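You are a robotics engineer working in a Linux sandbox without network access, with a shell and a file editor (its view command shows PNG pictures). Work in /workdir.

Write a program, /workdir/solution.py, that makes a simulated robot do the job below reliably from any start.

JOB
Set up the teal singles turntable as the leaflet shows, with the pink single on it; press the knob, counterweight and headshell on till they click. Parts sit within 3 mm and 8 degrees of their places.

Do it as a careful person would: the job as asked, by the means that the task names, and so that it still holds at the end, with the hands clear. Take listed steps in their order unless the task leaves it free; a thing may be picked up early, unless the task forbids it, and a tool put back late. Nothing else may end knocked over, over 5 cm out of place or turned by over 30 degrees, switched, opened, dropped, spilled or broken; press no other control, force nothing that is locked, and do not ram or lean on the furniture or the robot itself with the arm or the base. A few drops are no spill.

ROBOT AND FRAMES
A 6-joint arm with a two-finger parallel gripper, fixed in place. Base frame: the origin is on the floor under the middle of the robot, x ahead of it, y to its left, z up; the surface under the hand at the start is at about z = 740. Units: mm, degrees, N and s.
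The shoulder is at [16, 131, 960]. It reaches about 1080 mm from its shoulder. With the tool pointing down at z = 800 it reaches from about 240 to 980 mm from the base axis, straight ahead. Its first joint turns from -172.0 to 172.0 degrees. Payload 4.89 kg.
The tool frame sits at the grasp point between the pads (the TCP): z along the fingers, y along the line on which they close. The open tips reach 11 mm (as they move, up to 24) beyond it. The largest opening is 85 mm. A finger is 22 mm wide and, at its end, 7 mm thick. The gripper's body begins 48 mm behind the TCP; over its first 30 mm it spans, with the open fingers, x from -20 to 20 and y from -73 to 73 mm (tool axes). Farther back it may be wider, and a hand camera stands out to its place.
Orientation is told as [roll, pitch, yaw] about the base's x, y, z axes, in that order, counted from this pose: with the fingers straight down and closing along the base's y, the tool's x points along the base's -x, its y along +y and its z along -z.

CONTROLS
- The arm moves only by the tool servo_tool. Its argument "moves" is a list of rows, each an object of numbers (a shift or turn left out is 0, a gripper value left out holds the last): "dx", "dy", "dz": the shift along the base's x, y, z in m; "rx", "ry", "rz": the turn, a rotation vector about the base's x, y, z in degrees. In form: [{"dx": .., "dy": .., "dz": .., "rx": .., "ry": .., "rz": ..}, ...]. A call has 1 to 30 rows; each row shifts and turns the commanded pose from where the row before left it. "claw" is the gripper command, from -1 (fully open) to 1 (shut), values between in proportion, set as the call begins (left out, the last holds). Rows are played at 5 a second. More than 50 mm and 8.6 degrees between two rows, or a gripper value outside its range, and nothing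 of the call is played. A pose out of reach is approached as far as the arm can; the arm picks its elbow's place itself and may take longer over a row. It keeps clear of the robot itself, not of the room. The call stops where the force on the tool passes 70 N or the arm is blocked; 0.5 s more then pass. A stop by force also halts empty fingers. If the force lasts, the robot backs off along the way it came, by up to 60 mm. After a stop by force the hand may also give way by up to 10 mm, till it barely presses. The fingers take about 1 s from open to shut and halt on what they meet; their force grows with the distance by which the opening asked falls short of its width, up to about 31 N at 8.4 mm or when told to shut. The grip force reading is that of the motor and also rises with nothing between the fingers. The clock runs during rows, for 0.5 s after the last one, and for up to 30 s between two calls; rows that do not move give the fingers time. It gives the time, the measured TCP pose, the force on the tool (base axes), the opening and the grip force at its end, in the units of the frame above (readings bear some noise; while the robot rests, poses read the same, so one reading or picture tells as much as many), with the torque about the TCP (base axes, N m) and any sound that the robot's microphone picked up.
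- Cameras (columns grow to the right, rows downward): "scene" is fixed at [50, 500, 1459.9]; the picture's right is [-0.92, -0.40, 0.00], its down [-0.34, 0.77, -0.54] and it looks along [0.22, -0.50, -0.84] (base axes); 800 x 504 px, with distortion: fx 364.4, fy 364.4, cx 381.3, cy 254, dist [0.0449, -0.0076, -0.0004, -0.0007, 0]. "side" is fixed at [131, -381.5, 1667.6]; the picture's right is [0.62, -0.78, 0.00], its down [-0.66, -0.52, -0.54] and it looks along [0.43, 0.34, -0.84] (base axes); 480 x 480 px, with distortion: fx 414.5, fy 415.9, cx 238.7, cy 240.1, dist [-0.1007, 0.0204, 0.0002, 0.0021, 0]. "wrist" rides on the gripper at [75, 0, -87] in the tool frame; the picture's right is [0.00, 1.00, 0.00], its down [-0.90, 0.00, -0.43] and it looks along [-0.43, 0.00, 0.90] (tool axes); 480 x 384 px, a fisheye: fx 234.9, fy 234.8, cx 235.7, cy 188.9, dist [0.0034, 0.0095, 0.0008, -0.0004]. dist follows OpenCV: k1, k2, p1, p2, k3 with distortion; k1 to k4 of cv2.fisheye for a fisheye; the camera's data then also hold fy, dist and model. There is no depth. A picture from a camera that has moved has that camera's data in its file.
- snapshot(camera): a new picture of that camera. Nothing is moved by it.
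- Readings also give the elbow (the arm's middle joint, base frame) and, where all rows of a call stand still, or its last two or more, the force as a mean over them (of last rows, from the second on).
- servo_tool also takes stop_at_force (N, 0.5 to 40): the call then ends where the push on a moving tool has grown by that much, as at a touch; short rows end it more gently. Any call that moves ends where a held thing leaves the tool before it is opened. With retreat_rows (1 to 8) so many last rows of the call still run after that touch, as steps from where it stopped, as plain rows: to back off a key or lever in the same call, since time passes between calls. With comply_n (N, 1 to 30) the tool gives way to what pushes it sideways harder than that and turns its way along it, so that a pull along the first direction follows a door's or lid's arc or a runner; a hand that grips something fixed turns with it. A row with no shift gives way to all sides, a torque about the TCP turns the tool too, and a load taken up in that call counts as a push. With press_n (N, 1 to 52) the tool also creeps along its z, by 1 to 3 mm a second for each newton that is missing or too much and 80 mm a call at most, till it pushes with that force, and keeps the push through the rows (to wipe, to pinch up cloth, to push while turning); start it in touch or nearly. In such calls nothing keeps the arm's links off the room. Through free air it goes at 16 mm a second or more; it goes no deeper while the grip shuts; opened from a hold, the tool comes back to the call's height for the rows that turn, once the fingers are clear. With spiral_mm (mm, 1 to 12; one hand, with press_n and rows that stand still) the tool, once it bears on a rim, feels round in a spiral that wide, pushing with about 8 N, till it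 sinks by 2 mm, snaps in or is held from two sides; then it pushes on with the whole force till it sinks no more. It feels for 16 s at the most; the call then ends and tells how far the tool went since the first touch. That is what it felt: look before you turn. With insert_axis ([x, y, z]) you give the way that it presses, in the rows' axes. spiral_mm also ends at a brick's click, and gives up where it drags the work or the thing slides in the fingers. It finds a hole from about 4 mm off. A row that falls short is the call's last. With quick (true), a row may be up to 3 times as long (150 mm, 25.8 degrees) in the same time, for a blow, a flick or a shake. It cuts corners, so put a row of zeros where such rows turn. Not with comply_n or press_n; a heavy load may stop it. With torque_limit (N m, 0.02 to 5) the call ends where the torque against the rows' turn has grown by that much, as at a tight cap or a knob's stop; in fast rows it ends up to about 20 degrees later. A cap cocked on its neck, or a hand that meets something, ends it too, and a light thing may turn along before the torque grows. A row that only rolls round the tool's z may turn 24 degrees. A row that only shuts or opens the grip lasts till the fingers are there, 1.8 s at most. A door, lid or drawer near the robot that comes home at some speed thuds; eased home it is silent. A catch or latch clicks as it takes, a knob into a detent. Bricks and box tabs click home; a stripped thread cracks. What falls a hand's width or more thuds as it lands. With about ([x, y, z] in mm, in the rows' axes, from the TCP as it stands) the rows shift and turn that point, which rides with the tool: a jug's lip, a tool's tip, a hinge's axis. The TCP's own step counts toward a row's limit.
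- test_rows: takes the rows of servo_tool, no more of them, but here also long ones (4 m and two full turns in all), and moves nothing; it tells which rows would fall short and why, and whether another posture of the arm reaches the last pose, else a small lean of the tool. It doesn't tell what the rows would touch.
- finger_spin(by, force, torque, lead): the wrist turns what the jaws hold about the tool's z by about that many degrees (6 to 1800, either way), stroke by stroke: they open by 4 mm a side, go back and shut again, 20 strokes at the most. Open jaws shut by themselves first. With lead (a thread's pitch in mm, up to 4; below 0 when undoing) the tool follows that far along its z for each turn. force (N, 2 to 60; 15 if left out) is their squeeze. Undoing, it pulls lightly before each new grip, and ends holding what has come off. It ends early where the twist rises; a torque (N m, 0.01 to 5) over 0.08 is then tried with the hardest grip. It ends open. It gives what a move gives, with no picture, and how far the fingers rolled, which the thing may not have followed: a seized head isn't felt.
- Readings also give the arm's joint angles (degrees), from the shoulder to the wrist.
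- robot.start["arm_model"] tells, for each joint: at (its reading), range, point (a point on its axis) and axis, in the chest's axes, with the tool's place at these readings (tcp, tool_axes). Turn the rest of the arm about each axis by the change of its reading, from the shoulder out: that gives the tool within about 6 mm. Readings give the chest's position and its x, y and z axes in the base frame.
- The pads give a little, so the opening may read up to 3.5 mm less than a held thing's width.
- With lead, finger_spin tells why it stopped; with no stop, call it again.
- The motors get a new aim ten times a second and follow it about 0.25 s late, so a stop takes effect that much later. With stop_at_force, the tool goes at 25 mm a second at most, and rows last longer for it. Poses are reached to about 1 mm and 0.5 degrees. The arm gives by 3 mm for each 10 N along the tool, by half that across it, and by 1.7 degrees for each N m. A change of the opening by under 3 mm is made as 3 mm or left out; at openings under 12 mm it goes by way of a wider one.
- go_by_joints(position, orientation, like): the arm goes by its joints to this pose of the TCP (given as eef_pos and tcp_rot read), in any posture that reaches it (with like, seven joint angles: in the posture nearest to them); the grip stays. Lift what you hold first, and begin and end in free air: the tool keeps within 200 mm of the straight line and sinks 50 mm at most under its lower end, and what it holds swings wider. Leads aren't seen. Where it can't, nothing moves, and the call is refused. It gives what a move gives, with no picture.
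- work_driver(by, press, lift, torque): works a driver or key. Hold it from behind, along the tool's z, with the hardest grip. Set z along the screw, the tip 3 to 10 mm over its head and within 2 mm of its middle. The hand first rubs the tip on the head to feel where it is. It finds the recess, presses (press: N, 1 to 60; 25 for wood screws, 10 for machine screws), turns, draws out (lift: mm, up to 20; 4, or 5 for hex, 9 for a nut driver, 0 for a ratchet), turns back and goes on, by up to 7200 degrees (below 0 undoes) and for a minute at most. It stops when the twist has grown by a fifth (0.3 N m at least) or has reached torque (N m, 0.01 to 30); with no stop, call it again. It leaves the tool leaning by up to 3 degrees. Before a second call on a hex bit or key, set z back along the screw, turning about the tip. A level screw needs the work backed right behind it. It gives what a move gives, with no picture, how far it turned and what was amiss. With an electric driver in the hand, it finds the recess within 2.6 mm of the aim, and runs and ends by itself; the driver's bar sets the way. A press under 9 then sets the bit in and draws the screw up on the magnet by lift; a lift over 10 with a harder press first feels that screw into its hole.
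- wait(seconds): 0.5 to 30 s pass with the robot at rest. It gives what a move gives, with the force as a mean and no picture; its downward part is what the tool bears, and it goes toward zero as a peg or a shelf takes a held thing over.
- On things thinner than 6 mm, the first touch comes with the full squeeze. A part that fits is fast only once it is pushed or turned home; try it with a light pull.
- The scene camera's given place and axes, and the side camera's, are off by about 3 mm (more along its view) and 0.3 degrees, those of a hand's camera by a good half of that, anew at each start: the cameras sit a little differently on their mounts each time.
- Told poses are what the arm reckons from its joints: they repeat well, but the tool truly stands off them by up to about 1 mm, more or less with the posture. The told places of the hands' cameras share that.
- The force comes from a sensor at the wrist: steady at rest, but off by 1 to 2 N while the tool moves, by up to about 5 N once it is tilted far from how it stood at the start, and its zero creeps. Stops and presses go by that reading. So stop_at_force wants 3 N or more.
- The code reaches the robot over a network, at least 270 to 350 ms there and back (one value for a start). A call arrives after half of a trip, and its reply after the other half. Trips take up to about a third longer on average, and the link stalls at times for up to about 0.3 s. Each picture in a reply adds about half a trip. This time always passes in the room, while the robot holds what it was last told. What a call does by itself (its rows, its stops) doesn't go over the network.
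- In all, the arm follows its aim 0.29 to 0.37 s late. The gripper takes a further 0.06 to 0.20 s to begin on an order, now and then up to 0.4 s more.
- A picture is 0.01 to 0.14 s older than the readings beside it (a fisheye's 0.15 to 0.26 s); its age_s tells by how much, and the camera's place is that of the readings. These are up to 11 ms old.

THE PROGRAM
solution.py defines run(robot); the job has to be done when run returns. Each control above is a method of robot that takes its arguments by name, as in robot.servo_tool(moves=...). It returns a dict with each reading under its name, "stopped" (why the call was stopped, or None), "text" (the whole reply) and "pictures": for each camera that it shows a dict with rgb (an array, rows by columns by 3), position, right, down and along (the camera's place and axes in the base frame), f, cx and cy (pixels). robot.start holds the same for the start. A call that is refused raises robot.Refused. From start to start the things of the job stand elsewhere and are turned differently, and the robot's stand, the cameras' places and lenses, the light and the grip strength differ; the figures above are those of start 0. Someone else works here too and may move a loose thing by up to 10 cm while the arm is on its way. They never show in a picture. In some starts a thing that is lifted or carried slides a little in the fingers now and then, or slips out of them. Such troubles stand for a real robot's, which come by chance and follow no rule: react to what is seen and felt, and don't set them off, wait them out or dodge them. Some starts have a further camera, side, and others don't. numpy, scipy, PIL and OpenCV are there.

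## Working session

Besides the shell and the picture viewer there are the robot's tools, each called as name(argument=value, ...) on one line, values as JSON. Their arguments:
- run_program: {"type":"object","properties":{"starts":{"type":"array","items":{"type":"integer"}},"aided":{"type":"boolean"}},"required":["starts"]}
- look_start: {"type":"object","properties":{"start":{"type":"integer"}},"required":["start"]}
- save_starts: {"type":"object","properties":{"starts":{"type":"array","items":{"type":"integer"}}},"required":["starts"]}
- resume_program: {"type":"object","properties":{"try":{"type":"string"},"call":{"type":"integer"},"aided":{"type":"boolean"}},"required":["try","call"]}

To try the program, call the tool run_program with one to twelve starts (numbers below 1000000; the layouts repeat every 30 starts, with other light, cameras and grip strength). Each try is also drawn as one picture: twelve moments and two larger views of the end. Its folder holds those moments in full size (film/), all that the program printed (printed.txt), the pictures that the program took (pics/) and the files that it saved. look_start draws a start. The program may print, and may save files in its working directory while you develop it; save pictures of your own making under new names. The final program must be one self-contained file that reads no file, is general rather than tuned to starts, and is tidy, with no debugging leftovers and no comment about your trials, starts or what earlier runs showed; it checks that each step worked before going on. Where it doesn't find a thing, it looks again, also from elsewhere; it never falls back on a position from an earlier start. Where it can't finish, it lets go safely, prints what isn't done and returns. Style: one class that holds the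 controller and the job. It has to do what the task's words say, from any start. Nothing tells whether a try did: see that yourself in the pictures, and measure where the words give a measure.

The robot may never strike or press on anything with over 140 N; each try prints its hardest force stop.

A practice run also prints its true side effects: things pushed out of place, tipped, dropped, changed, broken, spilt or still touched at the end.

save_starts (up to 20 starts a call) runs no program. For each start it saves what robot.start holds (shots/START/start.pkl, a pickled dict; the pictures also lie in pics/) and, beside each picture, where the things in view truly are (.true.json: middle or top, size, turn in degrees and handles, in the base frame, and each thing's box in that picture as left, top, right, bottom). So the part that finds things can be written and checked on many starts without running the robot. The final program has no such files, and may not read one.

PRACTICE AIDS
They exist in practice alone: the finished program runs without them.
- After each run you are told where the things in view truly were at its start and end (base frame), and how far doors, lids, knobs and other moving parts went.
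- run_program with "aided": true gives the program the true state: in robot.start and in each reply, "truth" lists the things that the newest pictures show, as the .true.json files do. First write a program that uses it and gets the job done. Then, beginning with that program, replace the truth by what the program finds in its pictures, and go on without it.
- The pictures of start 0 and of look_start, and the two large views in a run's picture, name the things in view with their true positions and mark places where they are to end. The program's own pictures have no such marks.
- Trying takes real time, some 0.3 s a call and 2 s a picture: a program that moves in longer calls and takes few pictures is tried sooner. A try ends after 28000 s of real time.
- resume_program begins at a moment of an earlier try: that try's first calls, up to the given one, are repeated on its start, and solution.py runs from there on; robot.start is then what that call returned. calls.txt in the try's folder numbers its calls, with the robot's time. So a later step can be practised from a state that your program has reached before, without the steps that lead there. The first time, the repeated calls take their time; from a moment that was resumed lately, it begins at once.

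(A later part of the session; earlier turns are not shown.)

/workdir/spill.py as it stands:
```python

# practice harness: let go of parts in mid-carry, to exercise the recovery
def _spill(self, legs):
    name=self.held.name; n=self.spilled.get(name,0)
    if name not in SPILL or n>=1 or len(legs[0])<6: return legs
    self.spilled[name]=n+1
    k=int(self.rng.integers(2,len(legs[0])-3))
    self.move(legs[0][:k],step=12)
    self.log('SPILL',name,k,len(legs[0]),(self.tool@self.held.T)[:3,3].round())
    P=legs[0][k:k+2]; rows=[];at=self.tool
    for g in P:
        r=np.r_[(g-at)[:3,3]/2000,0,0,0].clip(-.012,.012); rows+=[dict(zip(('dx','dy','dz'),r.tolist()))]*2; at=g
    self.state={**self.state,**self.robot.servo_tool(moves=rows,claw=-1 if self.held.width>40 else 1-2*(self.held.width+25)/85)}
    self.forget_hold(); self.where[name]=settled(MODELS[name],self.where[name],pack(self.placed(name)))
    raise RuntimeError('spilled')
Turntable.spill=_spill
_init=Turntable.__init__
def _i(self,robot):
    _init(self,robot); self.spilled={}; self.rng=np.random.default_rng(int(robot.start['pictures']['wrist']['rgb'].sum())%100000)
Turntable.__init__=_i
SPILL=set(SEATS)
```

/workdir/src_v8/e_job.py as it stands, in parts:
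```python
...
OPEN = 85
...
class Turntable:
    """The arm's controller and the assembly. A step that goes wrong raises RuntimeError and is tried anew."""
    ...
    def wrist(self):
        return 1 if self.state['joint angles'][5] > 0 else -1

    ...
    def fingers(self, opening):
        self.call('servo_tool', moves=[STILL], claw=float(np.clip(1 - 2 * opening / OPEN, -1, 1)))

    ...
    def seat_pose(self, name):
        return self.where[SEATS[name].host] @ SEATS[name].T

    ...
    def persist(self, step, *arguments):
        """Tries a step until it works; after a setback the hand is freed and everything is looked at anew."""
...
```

```bash
cd /workdir && sed -n 1,200p src/d_plan.py
```

```text
# ---------------------------------------------------------------- where the parts go

def seat(host, place, way, length, clicks=False):
    """A part's place on its host, the way it goes on there and over what length."""
    return SimpleNamespace(host=host, T=place, way=way, length=length, clicks=clicks)


SEATS = {
    'wheel': seat('base', shift(*WHEEL_PIN, -0.3), -Z, 9),
    'hub': seat('base', shift(*SPINDLE, 1), -Z, 24),
    'platter': seat('base', shift(*SPINDLE, 3.6), -Z, 30),
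    'knob': seat('base', shift(*KNOB_SHAFT, -0.3), -Z, 10, clicks=True),
    'adapter': seat('base', shift(*SPINDLE, 19.2), -Z, 14),
    'tonearm': seat('base', shift(*POST, 11), -Z, 24),
    'headshell': seat('tonearm', shift(0, -115.6, TUBE_Z), Y, 8, clicks=True),
    'weight': seat('tonearm', shift(0, 29, TUBE_Z) @ ALONG_Y, -Y, 21, clicks=True),
    'single': seat('base', shift(*SPINDLE, 19.6), -Z, 14),
}
# The attitudes in which a part may be laid down, the most useful first.
RESTS = {'hub': [turn(X, 48)], 'wheel': [np.eye(4)], 'platter': [np.eye(4)], 'single': [np.eye(4)], 'weight': [ALONG_Y],
         'knob': [np.eye(4), ALONG_Y], 'adapter': [np.eye(4), ALONG_Y],
         'tonearm': [turn(X, 13), turn(Y, 90), turn(Y, -90)], 'headshell': [np.eye(4), turn(Y, 90), turn(Y, -90)]}
# A headshell on its back is stood on end, from where it tips upright or onto its side.
ON_END = [turn(X, -40), shift(0, 0, 12) @ turn(X, -62)]


def alike(name):
    """The turns of a part, in its own frame, that make no difference."""
    turns = SPINS if MODELS[name].symmetric else SPINS[::12] if name == 'platter' else SPINS[:1]
    if name == 'wheel':
        turns = np.vstack([turns, about(MODELS[name].heart, turn(X, 180)) @ turns])
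    return turns


def nearest_alike(name, T, other):
    """Of the poses that are as good as T, the one turned most like the other."""
    poses = T @ alike(name)
    T = poses[(poses[:, :3, :3] * other[:3, :3]).sum((1, 2)).argmax()]
    if MODELS[name].symmetric:
        T = T @ turn(Z, heading(other[:3, 0] @ T[:3, :3]))
    return T


# ---------------------------------------------------------------- planning grips and ways

def site(width, frames, contact, cost=0.0, betas=range(-180, 180, 10)):
    """A place to grip: frames whose y is the closing line, and the points between the pads, 1 mm apart."""
    return SimpleNamespace(width=width, frames=np.array(frames), contact=contact, cost=cost, betas=betas)


def stretch(length, axis):
    return (np.arange(round(length)) - (round(length) - 1) / 2)[:, None] * axis


def round_site(radius, low, high, cost=0.0, frame=np.eye(4), step=360, betas=range(-180, 180, 10)):
    frames = [frame @ turn(Z, yaw) @ shift(0, 0, (low + high) / 2) @ DOWN for yaw in range(0, 360, step)]
    return site(2 * radius, frames, stretch(high - low, Z), cost, betas)


def flat_site(low, high, radius, cost=2.0):
    """A grip on the two faces of a round part."""
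    return site(high - low, [shift(0, 0, (low + high) / 2) @ ALONG_Y], np.vstack([stretch(2 * radius, X), stretch(2 * radius, Z)]),
                cost, (0,))


SITES = {
    'wheel': [round_site(15, 0, 10), flat_site(0, 10, 14)],
    'hub': [round_site(3.4, 9, 30), round_site(24.7, 0, 9), round_site(4, -22, 0, 0.5)],
    'knob': [round_site(11, 0, 16), flat_site(0, 16, 10)],
    'adapter': [round_site(18.7, 0, 8), flat_site(0, 13, 14)],
    'weight': [round_site(12.8, -9, 9), flat_site(-9, 9, 12)],
    'tonearm': [round_site(10.5, 12, 40, step=90), round_site(10.5, 2, 23, 0.3, step=90),
                round_site(3.7, -48, -16, 2, shift(0, 0, TUBE_Z) @ ALONG_Y, 6, (-105, -90, -75, 75, 90, 105))],
    'headshell': [site(15.8, [shift(0, -21, -2) @ turn(Z, yaw) @ DOWN for yaw in (90, -90)],
                       np.vstack([stretch(24, X), stretch(12, Z)])),
                  site(42.7, [shift(0, -14.3, 1) @ turn(Z, yaw) @ DOWN for yaw in (0, 180)],
                       np.vstack([stretch(5, X), stretch(5, Z)]), 1.5),
                  site(15.6, [shift(0, -21, -3.9) @ ALONG_Y], np.vstack([stretch(15, X), stretch(24, Z)]), 2)],
}
PLATTER_WIDTH, PLATTER_OPENING = 55, 78
SINGLE_WIDTH, SINGLE_OPENING = 72, 79
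PINCH, PINCH_OPENING, OVER_CONE = 9.5, 18, 10.4


def crowding(world, tools, points):
    """For each tool pose a cost that grows as its points near the solids; it is infinite where they may touch."""
    margin = 1 + 0.03 * (points[:, 2].max() - points[:, 2])
    costs = [np.zeros(0)]
    for first in range(0, len(tools), 500):
        batch = tools[first:first + 500]
        slack = (distances(world, apply_each(batch, points)).reshape(-1, len(batch), len(points)) - margin).min(2)
        costs.append(np.where(slack.min(0) < 0, np.inf, ((1 - slack / 5).clip(0) ** 2).sum(0)))
    return np.concatenate(costs)


@lru_cache(None)
def grips(name):
    """Sets of ways to hold a part: the tool's poses in the part's frame with their costs, width and openings."""
    if name == 'platter':
        betas = np.arange(-12, 13, 4)
        tools = np.array([shift(0, 0, 13) @ turn(X, beta) @ turn(Z, 90) @ DOWN @ shift(0, 0, 9.5 - tip_reach(PLATTER_WIDTH))
                          for beta in betas])
        return [SimpleNamespace(tools=tools, costs=np.abs(betas) / 20, width=PLATTER_WIDTH, openings=[PLATTER_OPENING])]
    if name == 'single':
        tool = shift(0, 87.5 - SINGLE_WIDTH / 2, 2.2 + tip_reach(SINGLE_WIDTH)) @ DOWN
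        return [SimpleNamespace(tools=np.array([tool, tool @ turn(Z, 180)]), costs=np.zeros(2), width=SINGLE_WIDTH,
                                openings=[SINGLE_OPENING])]
    sets = []
    for s in SITES[name]:
        tip = tip_reach(s.width)
        offsets = np.array([turn(Y, beta) @ shift(aside, 0, depth - tip) for beta in s.betas for aside in range(-9, 10, 3)
                            for depth in (*range(-3, 10), 11, 13, 16, 19)])
        x, _, z = apply_each(np.linalg.inv(offsets), s.contact).transpose(2, 0, 1)
        touch = (np.minimum(11 - np.abs(x), tip - z) / 2).clip(0, 1).sum(1)
        costs = s.cost + 8 / touch.clip(1) + (x.mean(1) / 10) ** 2
        tools = (s.frames[:, None] @ offsets[touch > 3]).reshape(-1, 4, 4)
        costs = np.tile(costs[touch > 3], len(s.frames))
        costs += crowding(pack([(np.eye(4), part) for part in MODELS[name].bulk]), tools, hand(round(s.width + 8)).corners)
        sets.append(SimpleNamespace(tools=tools[costs < 9], costs=costs[costs < 9], width=s.width,
                                    openings=[s.width + 18, s.width + 10]))
    return sets


def nearby(placed, point, reach):
    return pack([entry for entry, d in zip(placed, distances(pack(placed), point)[:, 0]) if d < reach])


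def lean_costs(tools, steep):
    """For each tool pose a cost that grows as it leans or turns its camera away from the robot."""
    tilt = np.degrees(np.arccos(-tools[:, 2, 2].clip(-1, 1)))
    facing = (unit(tools[:, :2, 0]) * unit(tools[:, :2, 3])).sum(1)
    return np.where(tilt < 68, (tilt / steep) ** 2 + 0.15 * (1 + facing), np.inf)


def rough_costs(placed, parts, held, steep):
    """For each grip of a set and each pose of the part, a quick lower bound on the cost of standing there."""
    tools = (parts[None] @ held.tools[:, None]).reshape(-1, 4, 4)
    costs = lean_costs(tools, steep)
    fine = np.isfinite(costs)
    costs[fine] += crowding(nearby(placed, parts[0, :3, 3], 90), tools[fine], hand(round(held.width)).corners)
    return costs.reshape(len(held.tools), len(parts))


def like_any(tools, others):
    """Which tool poses set the fingers much as one of the others does."""
    like = np.zeros(tools.shape[:-2], bool)
    for T in others:
        turned_alike = np.abs(tools[..., :3, 1] @ T[:3, 1]) * (tools[..., :3, 2] @ T[:3, 2]) > 0.92
        like |= turned_alike & (np.linalg.norm((tools - T)[..., :3, 3], axis=-1) < 20)
    return like


def arm_cost(world, tool, wrist=1):
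    """What it costs the arm to hold a tool pose; infinite where it can't, or where its wrist would touch."""
    joints = arm_joints(tool, wrist)
    if joints is None or distance(world, arm_pose(joints)[1]).min() < 66:
        return np.inf
    room = np.minimum(joints - JOINT_RANGE[:, 0], JOINT_RANGE[:, 1] - joints)
    return ((1 - np.r_[room, abs(joints[4]) - 12] / 25).clip(0) ** 2).sum()


def stand_cost(world, tool, width, opening, steps):
    """The cost of a tool pose beyond its rough one: shut, open, and shifted by each of the steps."""
    moves = [shift(step) @ tool for step in steps]
    cost = arm_cost(world, tool) + max(arm_cost(world, T) for T in moves) / 2
    if cost < np.inf:
        cost += crowding(world, tool[None], hand(round(width)).points)[0] / 4
    if cost < np.inf:
        cost += crowding(world, np.array([tool] + moves), hand(round(opening)).points).max() / 2
    return cost


def place_cost(world, tool, width, opening, back):
    return stand_cost(world, tool, width, opening, [back, back + 25 * Z, -15 * tool[:3, 2], -45 * tool[:3, 2]])


def cheapest(bounds, evaluate, limit):
    """The best of at most limit options, taken in the order of their lower bounds; evaluate gives (cost, result)."""
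    best = (np.inf, None)
    for i in np.argsort(bounds)[:limit]:
        if bounds[i] >= best[0] - 0.05:
            break
        best = min(best, evaluate(i), key=lambda option: option[0])
    return best


def plan_grip(name, T, placed, goals, back, failed=()):
    """The best grip for taking a part from T to one of the goal poses, which it enters from back; None if none does.

    The fingers are not set again as they were in one of the failed tool poses.
    """
    world, body, starts = pack(placed), MODELS[name].body, T @ alike(name)

    def picking(held, grip, k, rough):
        tool = starts[k] @ grip
        steps = [-d * tool[:3, 2] for d in (12, 25, 45)] + [40 * Z]
        options = [(rough + 0.4 * i + stand_cost(world, tool, held.width, opening, steps), (starts[k], opening))
                   for i, opening in enumerate(held.openings)]
```

```bash
cd /workdir && cat > solution.py <<'E'
def run(robot):
    print('START', robot.start['text'])
    r = robot.servo_tool(moves=[{'dx': 0.0}] * 3)
    print('STILL', r['text'])
    robot.snapshot(camera='wrist')
    for i in range(4):
        r = robot.servo_tool(moves=[{'dz': 0.006}] * 3)
        print('UP', r['text'])
        robot.snapshot(camera='wrist')
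E
```

```text
(no output)
```

resume_program(try="044_start464", call=102)

```text
start 464: the program ran to its end; ended at 276 s after 10 calls; force stops 0; side effects: none; picture: runs/045_start464/film.png
truly, at the start (base frame, mm): singles turntable middle [840.0, 0.0, 794.0], turned -90.0 degrees; spindle hub middle [788.0, 403.0, 778.0], turned 135.0 degrees; drive wheel middle [681.0, 278.0, 751.0], turned -120.0 degrees; small platter middle [920.0, 285.0, 758.0], turned -82.0 degrees; centre adapter middle [691.0, 123.0, 756.0], turned -24.0 degrees; pink vinyl single middle [922.0, -300.0, 796.0], turned -90.0 degrees; short tonearm middle [796.0, -465.0, 757.0], turned 0.0 degrees; red headshell middle [730.0, -304.0, 758.0], turned -10.0 degrees; tonearm counterweight middle [732.0, -205.0, 763.0], turned 0.0 degrees; cream speed knob middle [675.0, -242.0, 748.0], turned -127.0 degrees
truly, at the end (base frame, mm): singles turntable middle [840.0, 0.0, 794.0], turned -90.0 degrees; spindle hub middle [840.0, 40.0, 796.0], turned 105.0 degrees; drive wheel middle [895.0, 40.0, 795.0], turned -130.0 degrees; small platter middle [920.0, 285.0, 758.0], turned -82.0 degrees; centre adapter middle [691.0, 123.0, 756.0], turned -24.0 degrees; pink vinyl single middle [922.0, -300.0, 796.0], turned -90.0 degrees; short tonearm middle [796.0, -465.0, 757.0], turned 0.0 degrees; red headshell middle [730.0, -304.0, 758.0], turned -10.0 degrees; tonearm counterweight middle [732.0, -205.0, 763.0], turned 0.0 degrees; cream speed knob middle [675.0, -242.0, 748.0], turned -127.0 degrees; beige felt board middle [860.0, 0.0, 770.0], turned -90.0 degrees; turntable leaflet middle [1149.0, -15.0, 873.0], turned -89.0 degrees; lilac t-shirt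 middle [968.0, 657.0, 784.0], its own corners (two of the hem, then the upper outer ends) [[1062.0, 665.0, 743.0], [958.0, 638.0, 742.0], [1049.0, 786.0, 752.0], [1037.0, 598.0, 741.0]], the middle of its top edge [858.0, 689.0, 744.0], 12% lying open
p_force: 41.3
joint angles: [9.8, 73.9, 0.0, 25.4, 99.5, 90.1, 1.9]
elbow: [461.0, 76.9, 1078.2]
joints allow a turn about the tool's z of: [170.0, -170.0]
chest position: [0.1, 0.0, 960.0]
chest axes: [[1.0, 0.0, 0.0], [0.0, 1.0, 0.0], [0.0, 0.0, 1.0]]
STILL t: 266.1
eef_pos: [920.5, 284.5, 773.1]
tcp_rot: [0.0, -0.5, 8.0]
wrist_force: [-1.5, -0.4, 4.1]
mean force: [-0.68, 0.18, 1.07]
wrist_torque: [0.11, 0.45, 0.03]
finger_gap: 54.7
grip_force: 41.3
joint angles: [9.8, 73.7, 0.0, 25.7, 99.9, 90.1, 1.8]
elbow: [461.0, 76.1, 1079.0]
joints allow a turn about the tool's z of: [170.0, -170.0]
chest position: [0.1, 0.0, 960.0]
chest axes: [[1.0, 0.0, 0.0], [0.0, 1.0, 0.0], [0.0, 0.0, 1.0]]
UP t: 269.1
eef_pos: [920.5, 284.1, 791.9]
tcp_rot: [0.0, -0.2, 8.0]
wrist_force: [0.1, 0.7, 0.1]
wrist_torque: [-0.09, 0.03, 0.0]
finger_gap: 4.4
grip_force: 0.9
joint angles: [9.8, 73.1, 0.0, 24.3, 97.5, 90.0, 1.8]
elbow: [458.9, 76.1, 1084.1]
joints allow a turn about the tool's z of: [170.0, -170.0]
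chest position: [0.1, 0.0, 960.0]
chest axes: [[1.0, 0.0, 0.0], [0.0, 1.0, 0.0], [0.0, 0.0, 1.0]]
stopped in row 3: the held thing left the tool; the commanded pose is now the measured one
UP t: 270.8
eef_pos: [920.4, 284.6, 797.0]
tcp_rot: [0.0, -0.2, 8.0]
wrist_force: [-0.2, 0.2, -0.2]
wrist_torque: [-0.02, -0.02, 0.0]
finger_gap: 0.0
grip_force: 30.6
joint angles: [9.8, 72.9, 0.0, 23.9, 97.0, 90.0, 1.8]
elbow: [459.0, 75.8, 1084.9]
joints allow a turn about the tool's z of: [170.0, -170.0]
chest position: [0.1, 0.0, 960.0]
chest axes: [[1.0, 0.0, 0.0], [0.0, 1.0, 0.0], [0.0, 0.0, 1.0]]
stopped in row 1: the held thing left the tool; the commanded pose is now the measured one
UP t: 273.3
eef_pos: [920.3, 284.5, 815.0]
tcp_rot: [0.0, -0.2, 8.0]
wrist_force: [0.0, 0.3, -0.4]
wrist_torque: [-0.03, 0.0, -0.02]
finger_gap: 0.0
grip_force: 31.0
joint angles: [9.8, 72.3, 0.0, 22.5, 95.0, 90.0, 1.8]
elbow: [457.9, 75.9, 1089.1]
joints allow a turn about the tool's z of: [170.0, -170.0]
chest position: [0.1, 0.0, 960.0]
chest axes: [[1.0, 0.0, 0.0], [0.0, 1.0, 0.0], [0.0, 0.0, 1.0]]
UP t: 275.6
eef_pos: [920.4, 284.6, 833.5]
tcp_rot: [0.0, -0.2, 8.0]
wrist_force: [0.0, 0.2, 0.1]
wrist_torque: [-0.02, 0.01, -0.02]
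finger_gap: 0.0
grip_force: 30.9
joint angles: [9.8, 71.8, 0.0, 20.8, 92.8, 90.0, 1.8]
elbow: [456.9, 76.0, 1093.0]
joints allow a turn about the tool's z of: [170.0, -170.0]
chest position: [0.1, 0.0, 960.0]
chest axes: [[1.0, 0.0, 0.0], [0.0, 1.0, 0.0], [0.0, 0.0, 1.0]]
```

resume_program(try="044_start464", call=103)

```text
start 464: the program ran to its end; ended at 278 s after 10 calls; force stops 0; side effects: sp platter is still touched; picture: runs/046_start464/film.png
truly, at the start (base frame, mm): singles turntable middle [840.0, 0.0, 794.0], turned -90.0 degrees; spindle hub middle [788.0, 403.0, 778.0], turned 135.0 degrees; drive wheel middle [681.0, 278.0, 751.0], turned -120.0 degrees; small platter middle [920.0, 285.0, 758.0], turned -82.0 degrees; centre adapter middle [691.0, 123.0, 756.0], turned -24.0 degrees; pink vinyl single middle [922.0, -300.0, 796.0], turned -90.0 degrees; short tonearm middle [796.0, -465.0, 757.0], turned 0.0 degrees; red headshell middle [730.0, -304.0, 758.0], turned -10.0 degrees; tonearm counterweight middle [732.0, -205.0, 763.0], turned 0.0 degrees; cream speed knob middle [675.0, -242.0, 748.0], turned -127.0 degrees
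truly, at the end (base frame, mm): singles turntable middle [840.0, 0.0, 794.0], turned -90.0 degrees; spindle hub middle [840.0, 40.0, 796.0], turned 105.0 degrees; drive wheel middle [895.0, 40.0, 795.0], turned -130.0 degrees; small platter middle [920.0, 285.0, 848.0], turned -82.0 degrees; centre adapter middle [691.0, 123.0, 756.0], turned -24.0 degrees; pink vinyl single middle [922.0, -300.0, 796.0], turned -90.0 degrees; short tonearm middle [796.0, -465.0, 757.0], turned 0.0 degrees; red headshell middle [730.0, -304.0, 758.0], turned -10.0 degrees; tonearm counterweight middle [732.0, -205.0, 763.0], turned 0.0 degrees; cream speed knob middle [675.0, -242.0, 748.0], turned -127.0 degrees; beige felt board middle [860.0, 0.0, 770.0], turned -90.0 degrees; turntable leaflet middle [1149.0, -15.0, 873.0], turned -89.0 degrees; lilac t-shirt middle [968.0, 657.0, 784.0], its own corners (two of the hem, then the upper outer ends) [[1062.0, 665.0, 743.0], [958.0, 638.0, 742.0], [1049.0, 786.0, 752.0], [1037.0, 598.0, 741.0]], the middle of its top edge [858.0, 689.0, 744.0], 12% lying open
 791.4]
tcp_rot: [0.1, -0.5, 8.0]
wrist_force: [-0.4, 0.8, -3.4]
wrist_torque: [-0.1, -0.05, -0.01]
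finger_gap: 54.7
grip_force: 41.2
joint angles: [9.8, 72.7, 0.0, 25.2, 98.4, 89.9, 1.8]
elbow: [458.9, 76.1, 1087.1]
joints allow a turn about the tool's z of: [170.0, -170.0]
chest position: [0.2, 0.0, 960.0]
chest axes: [[1.0, 0.0, -0.0001], [0.0, 1.0, 0.0], [0.0001, 0.0, 1.0]]
STILL t: 267.8
eef_pos: [920.0, 284.5, 791.3]
tcp_rot: [0.1, -0.4, 8.0]
wrist_force: [-0.4, 0.8, -3.1]
mean force: [-0.53, 0.69, -3.12]
wrist_torque: [-0.09, -0.05, -0.01]
finger_gap: 54.7
grip_force: 40.6
joint angles: [9.8, 72.7, 0.0, 25.2, 98.4, 89.9, 1.8]
elbow: [458.9, 76.1, 1087.1]
joints allow a turn about the tool's z of: [170.0, -170.0]
chest position: [0.2, 0.0, 960.0]
chest axes: [[1.0, 0.0, -0.0001], [0.0, 1.0, 0.0], [0.0001, 0.0, 1.0]]
UP t: 270.0
eef_pos: [920.2, 284.9, 809.5]
tcp_rot: [0.1, -0.5, 8.0]
wrist_force: [-0.2, 0.5, -3.7]
wrist_torque: [-0.08, -0.05, -0.01]
finger_gap: 54.7
grip_force: 41.3
joint angles: [9.8, 72.0, 0.0, 24.0, 96.5, 89.9, 1.8]
elbow: [456.8, 76.1, 1091.9]
joints allow a turn about the tool's z of: [170.0, -170.0]
chest position: [0.2, 0.0, 960.0]
chest axes: [[1.0, 0.0, -0.0001], [0.0, 1.0, 0.0], [0.0001, 0.0, 1.0]]
UP t: 272.4
eef_pos: [920.2, 284.7, 826.8]
tcp_rot: [0.1, -0.5, 8.0]
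wrist_force: [-0.4, 0.4, -3.9]
wrist_torque: [-0.05, -0.06, -0.01]
finger_gap: 54.7
grip_force: 41.5
joint angles: [9.8, 71.5, 0.0, 22.4, 94.4, 89.9, 1.8]
elbow: [455.8, 75.0, 1095.0]
joints allow a turn about the tool's z of: [170.0, -170.0]
chest position: [0.2, 0.0, 960.0]
chest axes: [[1.0, 0.0, -0.0001], [0.0, 1.0, 0.0], [0.0001, 0.0, 1.0]]
UP t: 274.6
eef_pos: [920.6, 285.0, 845.1]
tcp_rot: [0.1, -0.4, 8.0]
wrist_force: [0.1, 0.2, -4.1]
wrist_torque: [-0.03, 0.02, -0.02]
finger_gap: 54.7
grip_force: 41.4
joint angles: [9.8, 71.3, 0.0, 20.1, 91.9, 89.9, 1.8]
elbow: [456.0, 74.8, 1096.0]
joints allow a turn about the tool's z of: [170.0, -170.0]
chest position: [0.2, 0.0, 960.0]
chest axes: [[1.0, 0.0, -0.0001], [0.0, 1.0, 0.0], [0.0001, 0.0, 1.0]]
UP t: 276.9
eef_pos: [920.4, 284.7, 863.1]
tcp_rot: [0.1, -0.5, 8.0]
wrist_force: [-0.2, 0.7, -3.8]
wrist_torque: [-0.08, -0.03, -0.01]
finger_gap: 54.7
grip_force: 40.2
joint angles: [9.8, 71.1, 0.0, 17.8, 89.4, 89.9, 1.8]
elbow: [455.2, 75.1, 1097.1]
joints allow a turn about the tool's z of: [170.0, -170.0]
chest position: [0.2, 0.0, 960.0]
chest axes: [[1.0, 0.0, -0.0001], [0.0, 1.0, 0.0], [0.0001, 0.0, 1.0]]
```

resume_program(try="044_start464", call=176)

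```text
start 464: the program ran to its end; ended at 470 s after 10 calls; force stops 0; side effects: none; picture: runs/047_start464/film.png
truly, at the start (base frame, mm): singles turntable middle [840.0, 0.0, 794.0], turned -90.0 degrees; spindle hub middle [788.0, 403.0, 778.0], turned 135.0 degrees; drive wheel middle [681.0, 278.0, 751.0], turned -120.0 degrees; small platter middle [920.0, 285.0, 758.0], turned -82.0 degrees; centre adapter middle [691.0, 123.0, 756.0], turned -24.0 degrees; pink vinyl single middle [922.0, -300.0, 796.0], turned -90.0 degrees; short tonearm middle [796.0, -465.0, 757.0], turned 0.0 degrees; red headshell middle [730.0, -304.0, 758.0], turned -10.0 degrees; tonearm counterweight middle [732.0, -205.0, 763.0], turned 0.0 degrees; cream speed knob middle [675.0, -242.0, 748.0], turned -127.0 degrees
truly, at the end (base frame, mm): singles turntable middle [840.0, 0.0, 794.0], turned -90.0 degrees; spindle hub middle [840.0, 40.0, 796.0], turned 105.0 degrees; drive wheel middle [895.0, 40.0, 795.0], turned -130.0 degrees; small platter middle [872.0, 72.0, 815.0], turned -87.0 degrees; centre adapter middle [691.0, 123.0, 756.0], turned -24.0 degrees; pink vinyl single middle [922.0, -300.0, 796.0], turned -90.0 degrees; short tonearm middle [796.0, -465.0, 757.0], turned 0.0 degrees; red headshell middle [730.0, -304.0, 758.0], turned -10.0 degrees; tonearm counterweight middle [732.0, -205.0, 763.0], turned 0.0 degrees; cream speed knob middle [675.0, -242.0, 748.0], turned -127.0 degrees; beige felt board middle [860.0, 0.0, 770.0], turned -90.0 degrees; turntable leaflet middle [1149.0, -15.0, 873.0], turned -89.0 degrees
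7, -0.8, -7.1]
wrist_force: [-0.1, 0.4, 0.0]
mean force: [-0.14, 0.25, 0.03]
wrist_torque: [-0.03, 0.02, 0.0]
finger_gap: 0.0
grip_force: 30.3
joint angles: [-21.0, 35.9, 0.0, 74.6, 111.1, 89.2, -13.9]
elbow: [295.0, -83.1, 1304.2]
joints allow a turn about the tool's z of: [190.0, -160.0]
chest position: [0.1, 0.0, 960.0]
chest axes: [[1.0, 0.0, 0.0], [0.0, 1.0, 0.0], [0.0, 0.0, 1.0]]
STILL t: 460.2
eef_pos: [780.3, -129.7, 925.9]
tcp_rot: [0.7, -0.8, -7.1]
wrist_force: [-0.2, 0.6, 0.2]
mean force: [-0.13, 0.35, 0.1]
wrist_torque: [-0.06, -0.01, 0.0]
finger_gap: 0.0
grip_force: 30.3
joint angles: [-21.0, 35.9, 0.0, 74.6, 111.1, 89.2, -13.9]
elbow: [295.0, -83.1, 1304.2]
joints allow a turn about the tool's z of: [190.0, -160.0]
chest position: [0.1, 0.0, 960.0]
chest axes: [[1.0, 0.0, 0.0], [0.0, 1.0, 0.0], [0.0, 0.0, 1.0]]
UP t: 462.6
eef_pos: [779.7, -129.7, 944.4]
tcp_rot: [0.6, -0.8, -7.1]
wrist_force: [-0.1, 0.5, -0.4]
wrist_torque: [-0.05, 0.0, -0.02]
finger_gap: 0.0
grip_force: 29.7
joint angles: [-21.1, 35.0, 0.0, 73.3, 108.9, 89.2, -14.0]
elbow: [290.0, -81.0, 1308.1]
joints allow a turn about the tool's z of: [190.0, -160.0]
chest position: [0.1, 0.0, 960.0]
chest axes: [[1.0, 0.0, 0.0], [0.0, 1.0, 0.0], [0.0, 0.0, 1.0]]
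UP t: 465.0
eef_pos: [779.7, -129.7, 962.4]
tcp_rot: [0.7, -0.8, -7.1]
wrist_force: [-0.4, 0.4, 0.0]
wrist_torque: [-0.04, -0.04, -0.01]
finger_gap: 0.0
grip_force: 30.1
joint angles: [-21.1, 34.2, 0.0, 71.8, 106.6, 89.2, -14.0]
elbow: [286.2, -79.1, 1311.1]
joints allow a turn about the tool's z of: [190.0, -160.0]
chest position: [0.1, 0.0, 960.0]
chest axes: [[1.0, 0.0, 0.0], [0.0, 1.0, 0.0], [0.0, 0.0, 1.0]]
UP t: 467.2
eef_pos: [779.9, -130.0, 980.0]
tcp_rot: [0.6, -0.8, -7.1]
wrist_force: [-0.3, 0.5, -0.4]
wrist_torque: [-0.07, -0.02, -0.02]
finger_gap: 0.0
grip_force: 29.9
joint angles: [-21.1, 33.6, 0.0, 70.1, 104.3, 89.2, -14.0]
elbow: [282.1, -78.1, 1313.9]
joints allow a turn about the tool's z of: [190.0, -160.0]
chest position: [0.1, 0.0, 960.0]
chest axes: [[1.0, 0.0, 0.0], [0.0, 1.0, 0.0], [0.0, 0.0, 1.0]]
UP t: 469.4
eef_pos: [779.9, -130.0, 998.7]
tcp_rot: [0.6, -0.8, -7.1]
wrist_force: [-0.3, 0.1, -0.1]
wrist_torque: [0.0, -0.03, -0.01]
finger_gap: 0.0
grip_force: 30.3
joint angles: [-21.1, 33.0, 0.0, 68.3, 101.9, 89.2, -14.0]
elbow: [279.2, -77.0, 1316.0]
joints allow a turn about the tool's z of: [190.0, -160.0]
chest position: [0.1, 0.0, 960.0]
chest axes: [[1.0, 0.0, 0.0], [0.0, 1.0, 0.0], [0.0, 0.0, 1.0]]
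```

```bash
cd /workdir && cp final_043.py solution.py; for r in $(ls -d runs/04[5-7]*); do echo "== $r"; grep -v "^elbow\|^joint\|^chest\|^picture\|^ *$" $r/printed.txt | cut -c1-200 | head -48; done
```

```text
== runs/045_start464
START t: 264.5
eef_pos: [920.2, 284.4, 773.1]
tcp_rot: [-0.1, -0.3, 8.0]
wrist_force: [0.4, 0.4, 0.2]
mean force: [0.08, 0.46, 0.53]
wrist_torque: [-0.04, 0.24, -0.04]
finger_gap: 54.7
grip_force: 41.3
STILL t: 266.1
eef_pos: [920.5, 284.5, 773.1]
tcp_rot: [0.0, -0.5, 8.0]
wrist_force: [-1.5, -0.4, 4.1]
mean force: [-0.68, 0.18, 1.07]
wrist_torque: [0.11, 0.45, 0.03]
finger_gap: 54.7
grip_force: 41.3
UP t: 269.1
eef_pos: [920.5, 284.1, 791.9]
tcp_rot: [0.0, -0.2, 8.0]
wrist_force: [0.1, 0.7, 0.1]
wrist_torque: [-0.09, 0.03, 0.0]
finger_gap: 4.4
grip_force: 0.9
stopped in row 3: the held thing left the tool; the commanded pose is now the measured one
UP t: 270.8
eef_pos: [920.4, 284.6, 797.0]
tcp_rot: [0.0, -0.2, 8.0]
wrist_force: [-0.2, 0.2, -0.2]
wrist_torque: [-0.02, -0.02, 0.0]
finger_gap: 0.0
grip_force: 30.6
stopped in row 1: the held thing left the tool; the commanded pose is now the measured one
UP t: 273.3
eef_pos: [920.3, 284.5, 815.0]
tcp_rot: [0.0, -0.2, 8.0]
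wrist_force: [0.0, 0.3, -0.4]
wrist_torque: [-0.03, 0.0, -0.02]
finger_gap: 0.0
grip_force: 31.0
UP t: 275.6
eef_pos: [920.4, 284.6, 833.5]
tcp_rot: [0.0, -0.2, 8.0]
wrist_force: [0.0, 0.2, 0.1]
wrist_torque: [-0.02, 0.01, -0.02]
finger_gap: 0.0
grip_force: 30.9
== runs/046_start464
START t: 266.1
eef_pos: [920.1, 284.5, 791.4]
tcp_rot: [0.1, -0.5, 8.0]
wrist_force: [-0.4, 0.8, -3.4]
wrist_torque: [-0.1, -0.05, -0.01]
finger_gap: 54.7
grip_force: 41.2
STILL t: 267.8
eef_pos: [920.0, 284.5, 791.3]
tcp_rot: [0.1, -0.4, 8.0]
wrist_force: [-0.4, 0.8, -3.1]
mean force: [-0.53, 0.69, -3.12]
wrist_torque: [-0.09, -0.05, -0.01]
finger_gap: 54.7
grip_force: 40.6
UP t: 270.0
eef_pos: [920.2, 284.9, 809.5]
tcp_rot: [0.1, -0.5, 8.0]
wrist_force: [-0.2, 0.5, -3.7]
wrist_torque: [-0.08, -0.05, -0.01]
finger_gap: 54.7
grip_force: 41.3
UP t: 272.4
eef_pos: [920.2, 284.7, 826.8]
tcp_rot: [0.1, -0.5, 8.0]
wrist_force: [-0.4, 0.4, -3.9]
wrist_torque: [-0.05, -0.06, -0.01]
finger_gap: 54.7
grip_force: 41.5
UP t: 274.6
eef_pos: [920.6, 285.0, 845.1]
tcp_rot: [0.1, -0.4, 8.0]
wrist_force: [0.1, 0.2, -4.1]
wrist_torque: [-0.03, 0.02, -0.02]
finger_gap: 54.7
grip_force: 41.4
UP t: 276.9
eef_pos: [920.4, 284.7, 863.1]
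tcp_rot: [0.1, -0.5, 8.0]
wrist_force: [-0.2, 0.7, -3.8]
wrist_torque: [-0.08, -0.03, -0.01]
finger_gap: 54.7
grip_force: 40.2
== runs/047_start464
START t: 458.6
eef_pos: [780.3, -129.7, 925.9]
tcp_rot: [0.7, -0.8, -7.1]
wrist_force: [-0.1, 0.4, 0.0]
mean force: [-0.14, 0.25, 0.03]
wrist_torque: [-0.03, 0.02, 0.0]
finger_gap: 0.0
grip_force: 30.3
STILL t: 460.2
eef_pos: [780.3, -129.7, 925.9]
tcp_rot: [0.7, -0.8, -7.1]
wrist_force: [-0.2, 0.6, 0.2]
mean force: [-0.13, 0.35, 0.1]
wrist_torque: [-0.06, -0.01, 0.0]
finger_gap: 0.0
grip_force: 30.3
UP t: 462.6
eef_pos: [779.7, -129.7, 944.4]
tcp_rot: [0.6, -0.8, -7.1]
wrist_force: [-0.1, 0.5, -0.4]
wrist_torque: [-0.05, 0.0, -0.02]
finger_gap: 0.0
grip_force: 29.7
UP t: 465.0
eef_pos: [779.7, -129.7, 962.4]
tcp_rot: [0.7, -0.8, -7.1]
wrist_force: [-0.4, 0.4, 0.0]
wrist_torque: [-0.04, -0.04, -0.01]
finger_gap: 0.0
grip_force: 30.1
UP t: 467.2
eef_pos: [779.9, -130.0, 980.0]
tcp_rot: [0.6, -0.8, -7.1]
wrist_force: [-0.3, 0.5, -0.4]
wrist_torque: [-0.07, -0.02, -0.02]
finger_gap: 0.0
grip_force: 29.9
UP t: 469.4
eef_pos: [779.9, -130.0, 998.7]
tcp_rot: [0.6, -0.8, -7.1]
wrist_force: [-0.3, 0.1, -0.1]
wrist_torque: [0.0, -0.03, -0.01]
finger_gap: 0.0
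grip_force: 30.3
```

```bash
cd /workdir && python build.py && cat >> solution.py <<'E'


def run(robot):
    import pickle
    j = Turntable(robot)
    try:
        j.fingers(OPEN)
        locate, j.locate = j.locate, lambda name: None
        j.persist(j.survey)
        j.locate = locate
        j.fitted = ['wheel', 'hub']
        for name in j.fitted:
            j.where[name] = j.seat_pose(name)
        j.persist(j.install, 'platter')
        j.persist(j.free_hand)
    finally:
        pickle.dump(j.pictures, open('log.pkl', 'wb'))
E
```

```text
2016 lines
```

resume_program(try="044_start464", call=176)

```text
start 464: the program ran to its end; ended at 621 s after 56 calls; force stops 0; side effects: none; picture: runs/048_start464/film.png
truly, at the start (base frame, mm): singles turntable middle [840.0, 0.0, 794.0], turned -90.0 degrees; spindle hub middle [788.0, 403.0, 778.0], turned 135.0 degrees; drive wheel middle [681.0, 278.0, 751.0], turned -120.0 degrees; small platter middle [920.0, 285.0, 758.0], turned -82.0 degrees; centre adapter middle [691.0, 123.0, 756.0], turned -24.0 degrees; pink vinyl single middle [922.0, -300.0, 796.0], turned -90.0 degrees; short tonearm middle [796.0, -465.0, 757.0], turned 0.0 degrees; red headshell middle [730.0, -304.0, 758.0], turned -10.0 degrees; tonearm counterweight middle [732.0, -205.0, 763.0], turned 0.0 degrees; cream speed knob middle [675.0, -242.0, 748.0], turned -127.0 degrees
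truly, at the end (base frame, mm): singles turntable middle [840.0, 0.0, 794.0], turned -90.0 degrees; spindle hub middle [840.0, 40.0, 796.0], turned 105.0 degrees; small platter middle [841.0, 40.0, 802.0], turned -90.0 degrees; centre adapter middle [691.0, 123.0, 756.0], turned -24.0 degrees; pink vinyl single middle [922.0, -300.0, 796.0], turned -90.0 degrees; short tonearm middle [796.0, -465.0, 757.0], turned 0.0 degrees; red headshell middle [730.0, -304.0, 758.0], turned -10.0 degrees; tonearm counterweight middle [732.0, -205.0, 763.0], turned 0.0 degrees; cream speed knob middle [675.0, -242.0, 748.0], turned -127.0 degrees; beige felt board middle [860.0, 0.0, 770.0], turned -90.0 degrees; turntable leaflet middle [1149.0, -15.0, 873.0], turned -89.0 degrees
```

```bash
cd /workdir && cp final_043.py solution.py; cat runs/048*/printed.txt | tail -5; cut -c1-170 runs/048*/log.txt | tail -45
```

```text
464   board p1 at [861.4  -1.5 770. ] tilt 0 s0.4 t0.17 e0.36 1.0/0.43 
482   base p6 at [844.1  -0.7 792.9] tilt 0 s0.9 t0.44 e0.21 0.7/0.10 0.8/0.22 0.9/0.25 0.8/0.22 0.8/0.27 
482   single p6 at [ 923.9 -300.7  795.1] tilt 0 s2.9 t0.77 e0.66 0.0/0.00 0.6/0.62 0.6/0.73 0.9/0.75 0.4/0.76 
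482   platter p6 at [874.2  71.4 814.1] tilt 13 s2.1 t0.50 e0.46 0.9/0.49 0.4/0.42 0.8/0.54 0.9/0.48 0.4/0.44 
482 mount [ 0.04  0.9  -1.62] [ 0.14 -0.07 -0.04]
482   adapter p6 at [692.6 122.6 753.7] tilt 180 s4.0 t0.71 e0.51 1.0/0.50 1.0/0.62 1.0/0.53 1.0/0.49 0.0/0.00 
482   hub p6 at [840.2  22.1 817.6] tilt 123 s-0.7 t-0.67 e0.14 0.0/0.36 0.3/0.11 0.5/0.17 0.7/0.13 0.3/0.16 
482   tonearm p6 at [ 798.  -466.4  757.6] tilt 17 s2.2 t0.37 e0.38 0.0/0.00 0.0/0.00 0.9/0.38 1.0/0.41 1.0/0.43 
482   wheel p6 at [825.    3.8 823.9] tilt 144 s-1.2 t-0.92 e0.20 0.0/0.00 0.8/0.00 0.9/0.05 1.0/0.56 0.1/0.02 
482   headshell p6 at [ 731.  -305.2  759.7] tilt 0 s1.2 t0.32 e0.36 0.0/0.00 0.0/0.00 1.0/0.40 1.0/0.37 1.0/0.38 
482   knob p6 at [ 676.6 -242.7  748.5] tilt 0 s2.3 t0.49 e0.50 0.0/0.00 0.0/0.00 1.0/0.52 1.0/0.60 1.0/0.49 
482   weight p6 at [ 733.2 -205.2  763.9] tilt 94 s1.6 t0.26 e0.36 0.0/0.00 0.7/0.35 1.0/0.34 1.0/0.48 1.0/0.36 
530 mount [-0.56 -2.09 -1.7 ] [-0.06 -0.02 -0.08]
530   confirm base p10 by [-0. -0.  0.] [-0. -0. -0.] e0.52 n648
530 doubtful ['base', 'hub', 'wheel']
544   platter p13 at [872.9  71.2 814.3] tilt 13 s2.5 t0.64 e0.50 1.0/0.49 1.0/0.56 1.0/0.56 
544 == platter [-30.6  31.1  12.5] False
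544 plan platter 0.2 w55 tilt 13
561   refit platter p14 by [-0.8 -0.1  0.1] [-0.  -0.   0.1] t0.70 e0.48 sh0.92
573   gap 54.7 for 55 force [-0.7, 0.9, 1.0]
578   hold platter p15 by [ 0.1 -0.2 -0.5] [-0.1  0.2  0.2] s0.69 t0.63 e0.43 sh0.86 
578   loose platter p15 by [ 0.1 -0.2 -1.1] [-0.1 -0.6  0.2] s0.73 t0.62 e0.47 sh0.86 
578   confirm base p15 by [-0.2 -0.3  0. ] [-0. -0. -0.] e0.54 n152
593   short -0.2 off [ 0.5  0.  -0.2] [-0.8, 0.4, 1.5]
593   short -0.2 off [ 0.5  0.  -0.2] [-0.8, 0.4, 1.5]
611   confirm base p18 by [0.4 0.1 0. ] [-0. -0.  0.] e0.43 n569
611   platter p18 at [841.4  39.3 801.5] tilt 0 s2.7 t0.66 e0.53 1.0/0.57 1.0/0.57 1.0/0.55 
611 == platter [-0.1  0.7 -0.5] True
```

```bash
cd /workdir && cat > seq.py <<'E'
import cv2,glob,sys,numpy as np
d=sys.argv[1]; a,b=float(sys.argv[2]),float(sys.argv[3])
calls=[l.split() for l in open(d+'/calls.txt') if l[0].isdigit()]
F=sorted(glob.glob(d+'/pics/*wrist.png'),key=lambda f:int(f.split('/')[-1].split('_')[0]))[1:]
snaps=[c for c in calls if c[3]=='snapshot']; ims=[]
for j,s in enumerate(snaps):
    if a<=float(s[1])<=b:
        im=cv2.imread(F[j])[::-1,::-1].copy(); cv2.putText(im,f'p{j+1} t{s[1]}',(5,375),0,0.9,(0,255,255),2); ims.append(cv2.resize(im,(280,224)))
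while len(ims)%7: ims.append(ims[0]*0)
cv2.imwrite('v/s.png',np.vstack([np.hstack(ims[i:i+7]) for i in range(0,len(ims),7)])); print(len(ims))
E
python seq.py runs/044_start471 305 680
```

```text
49
```

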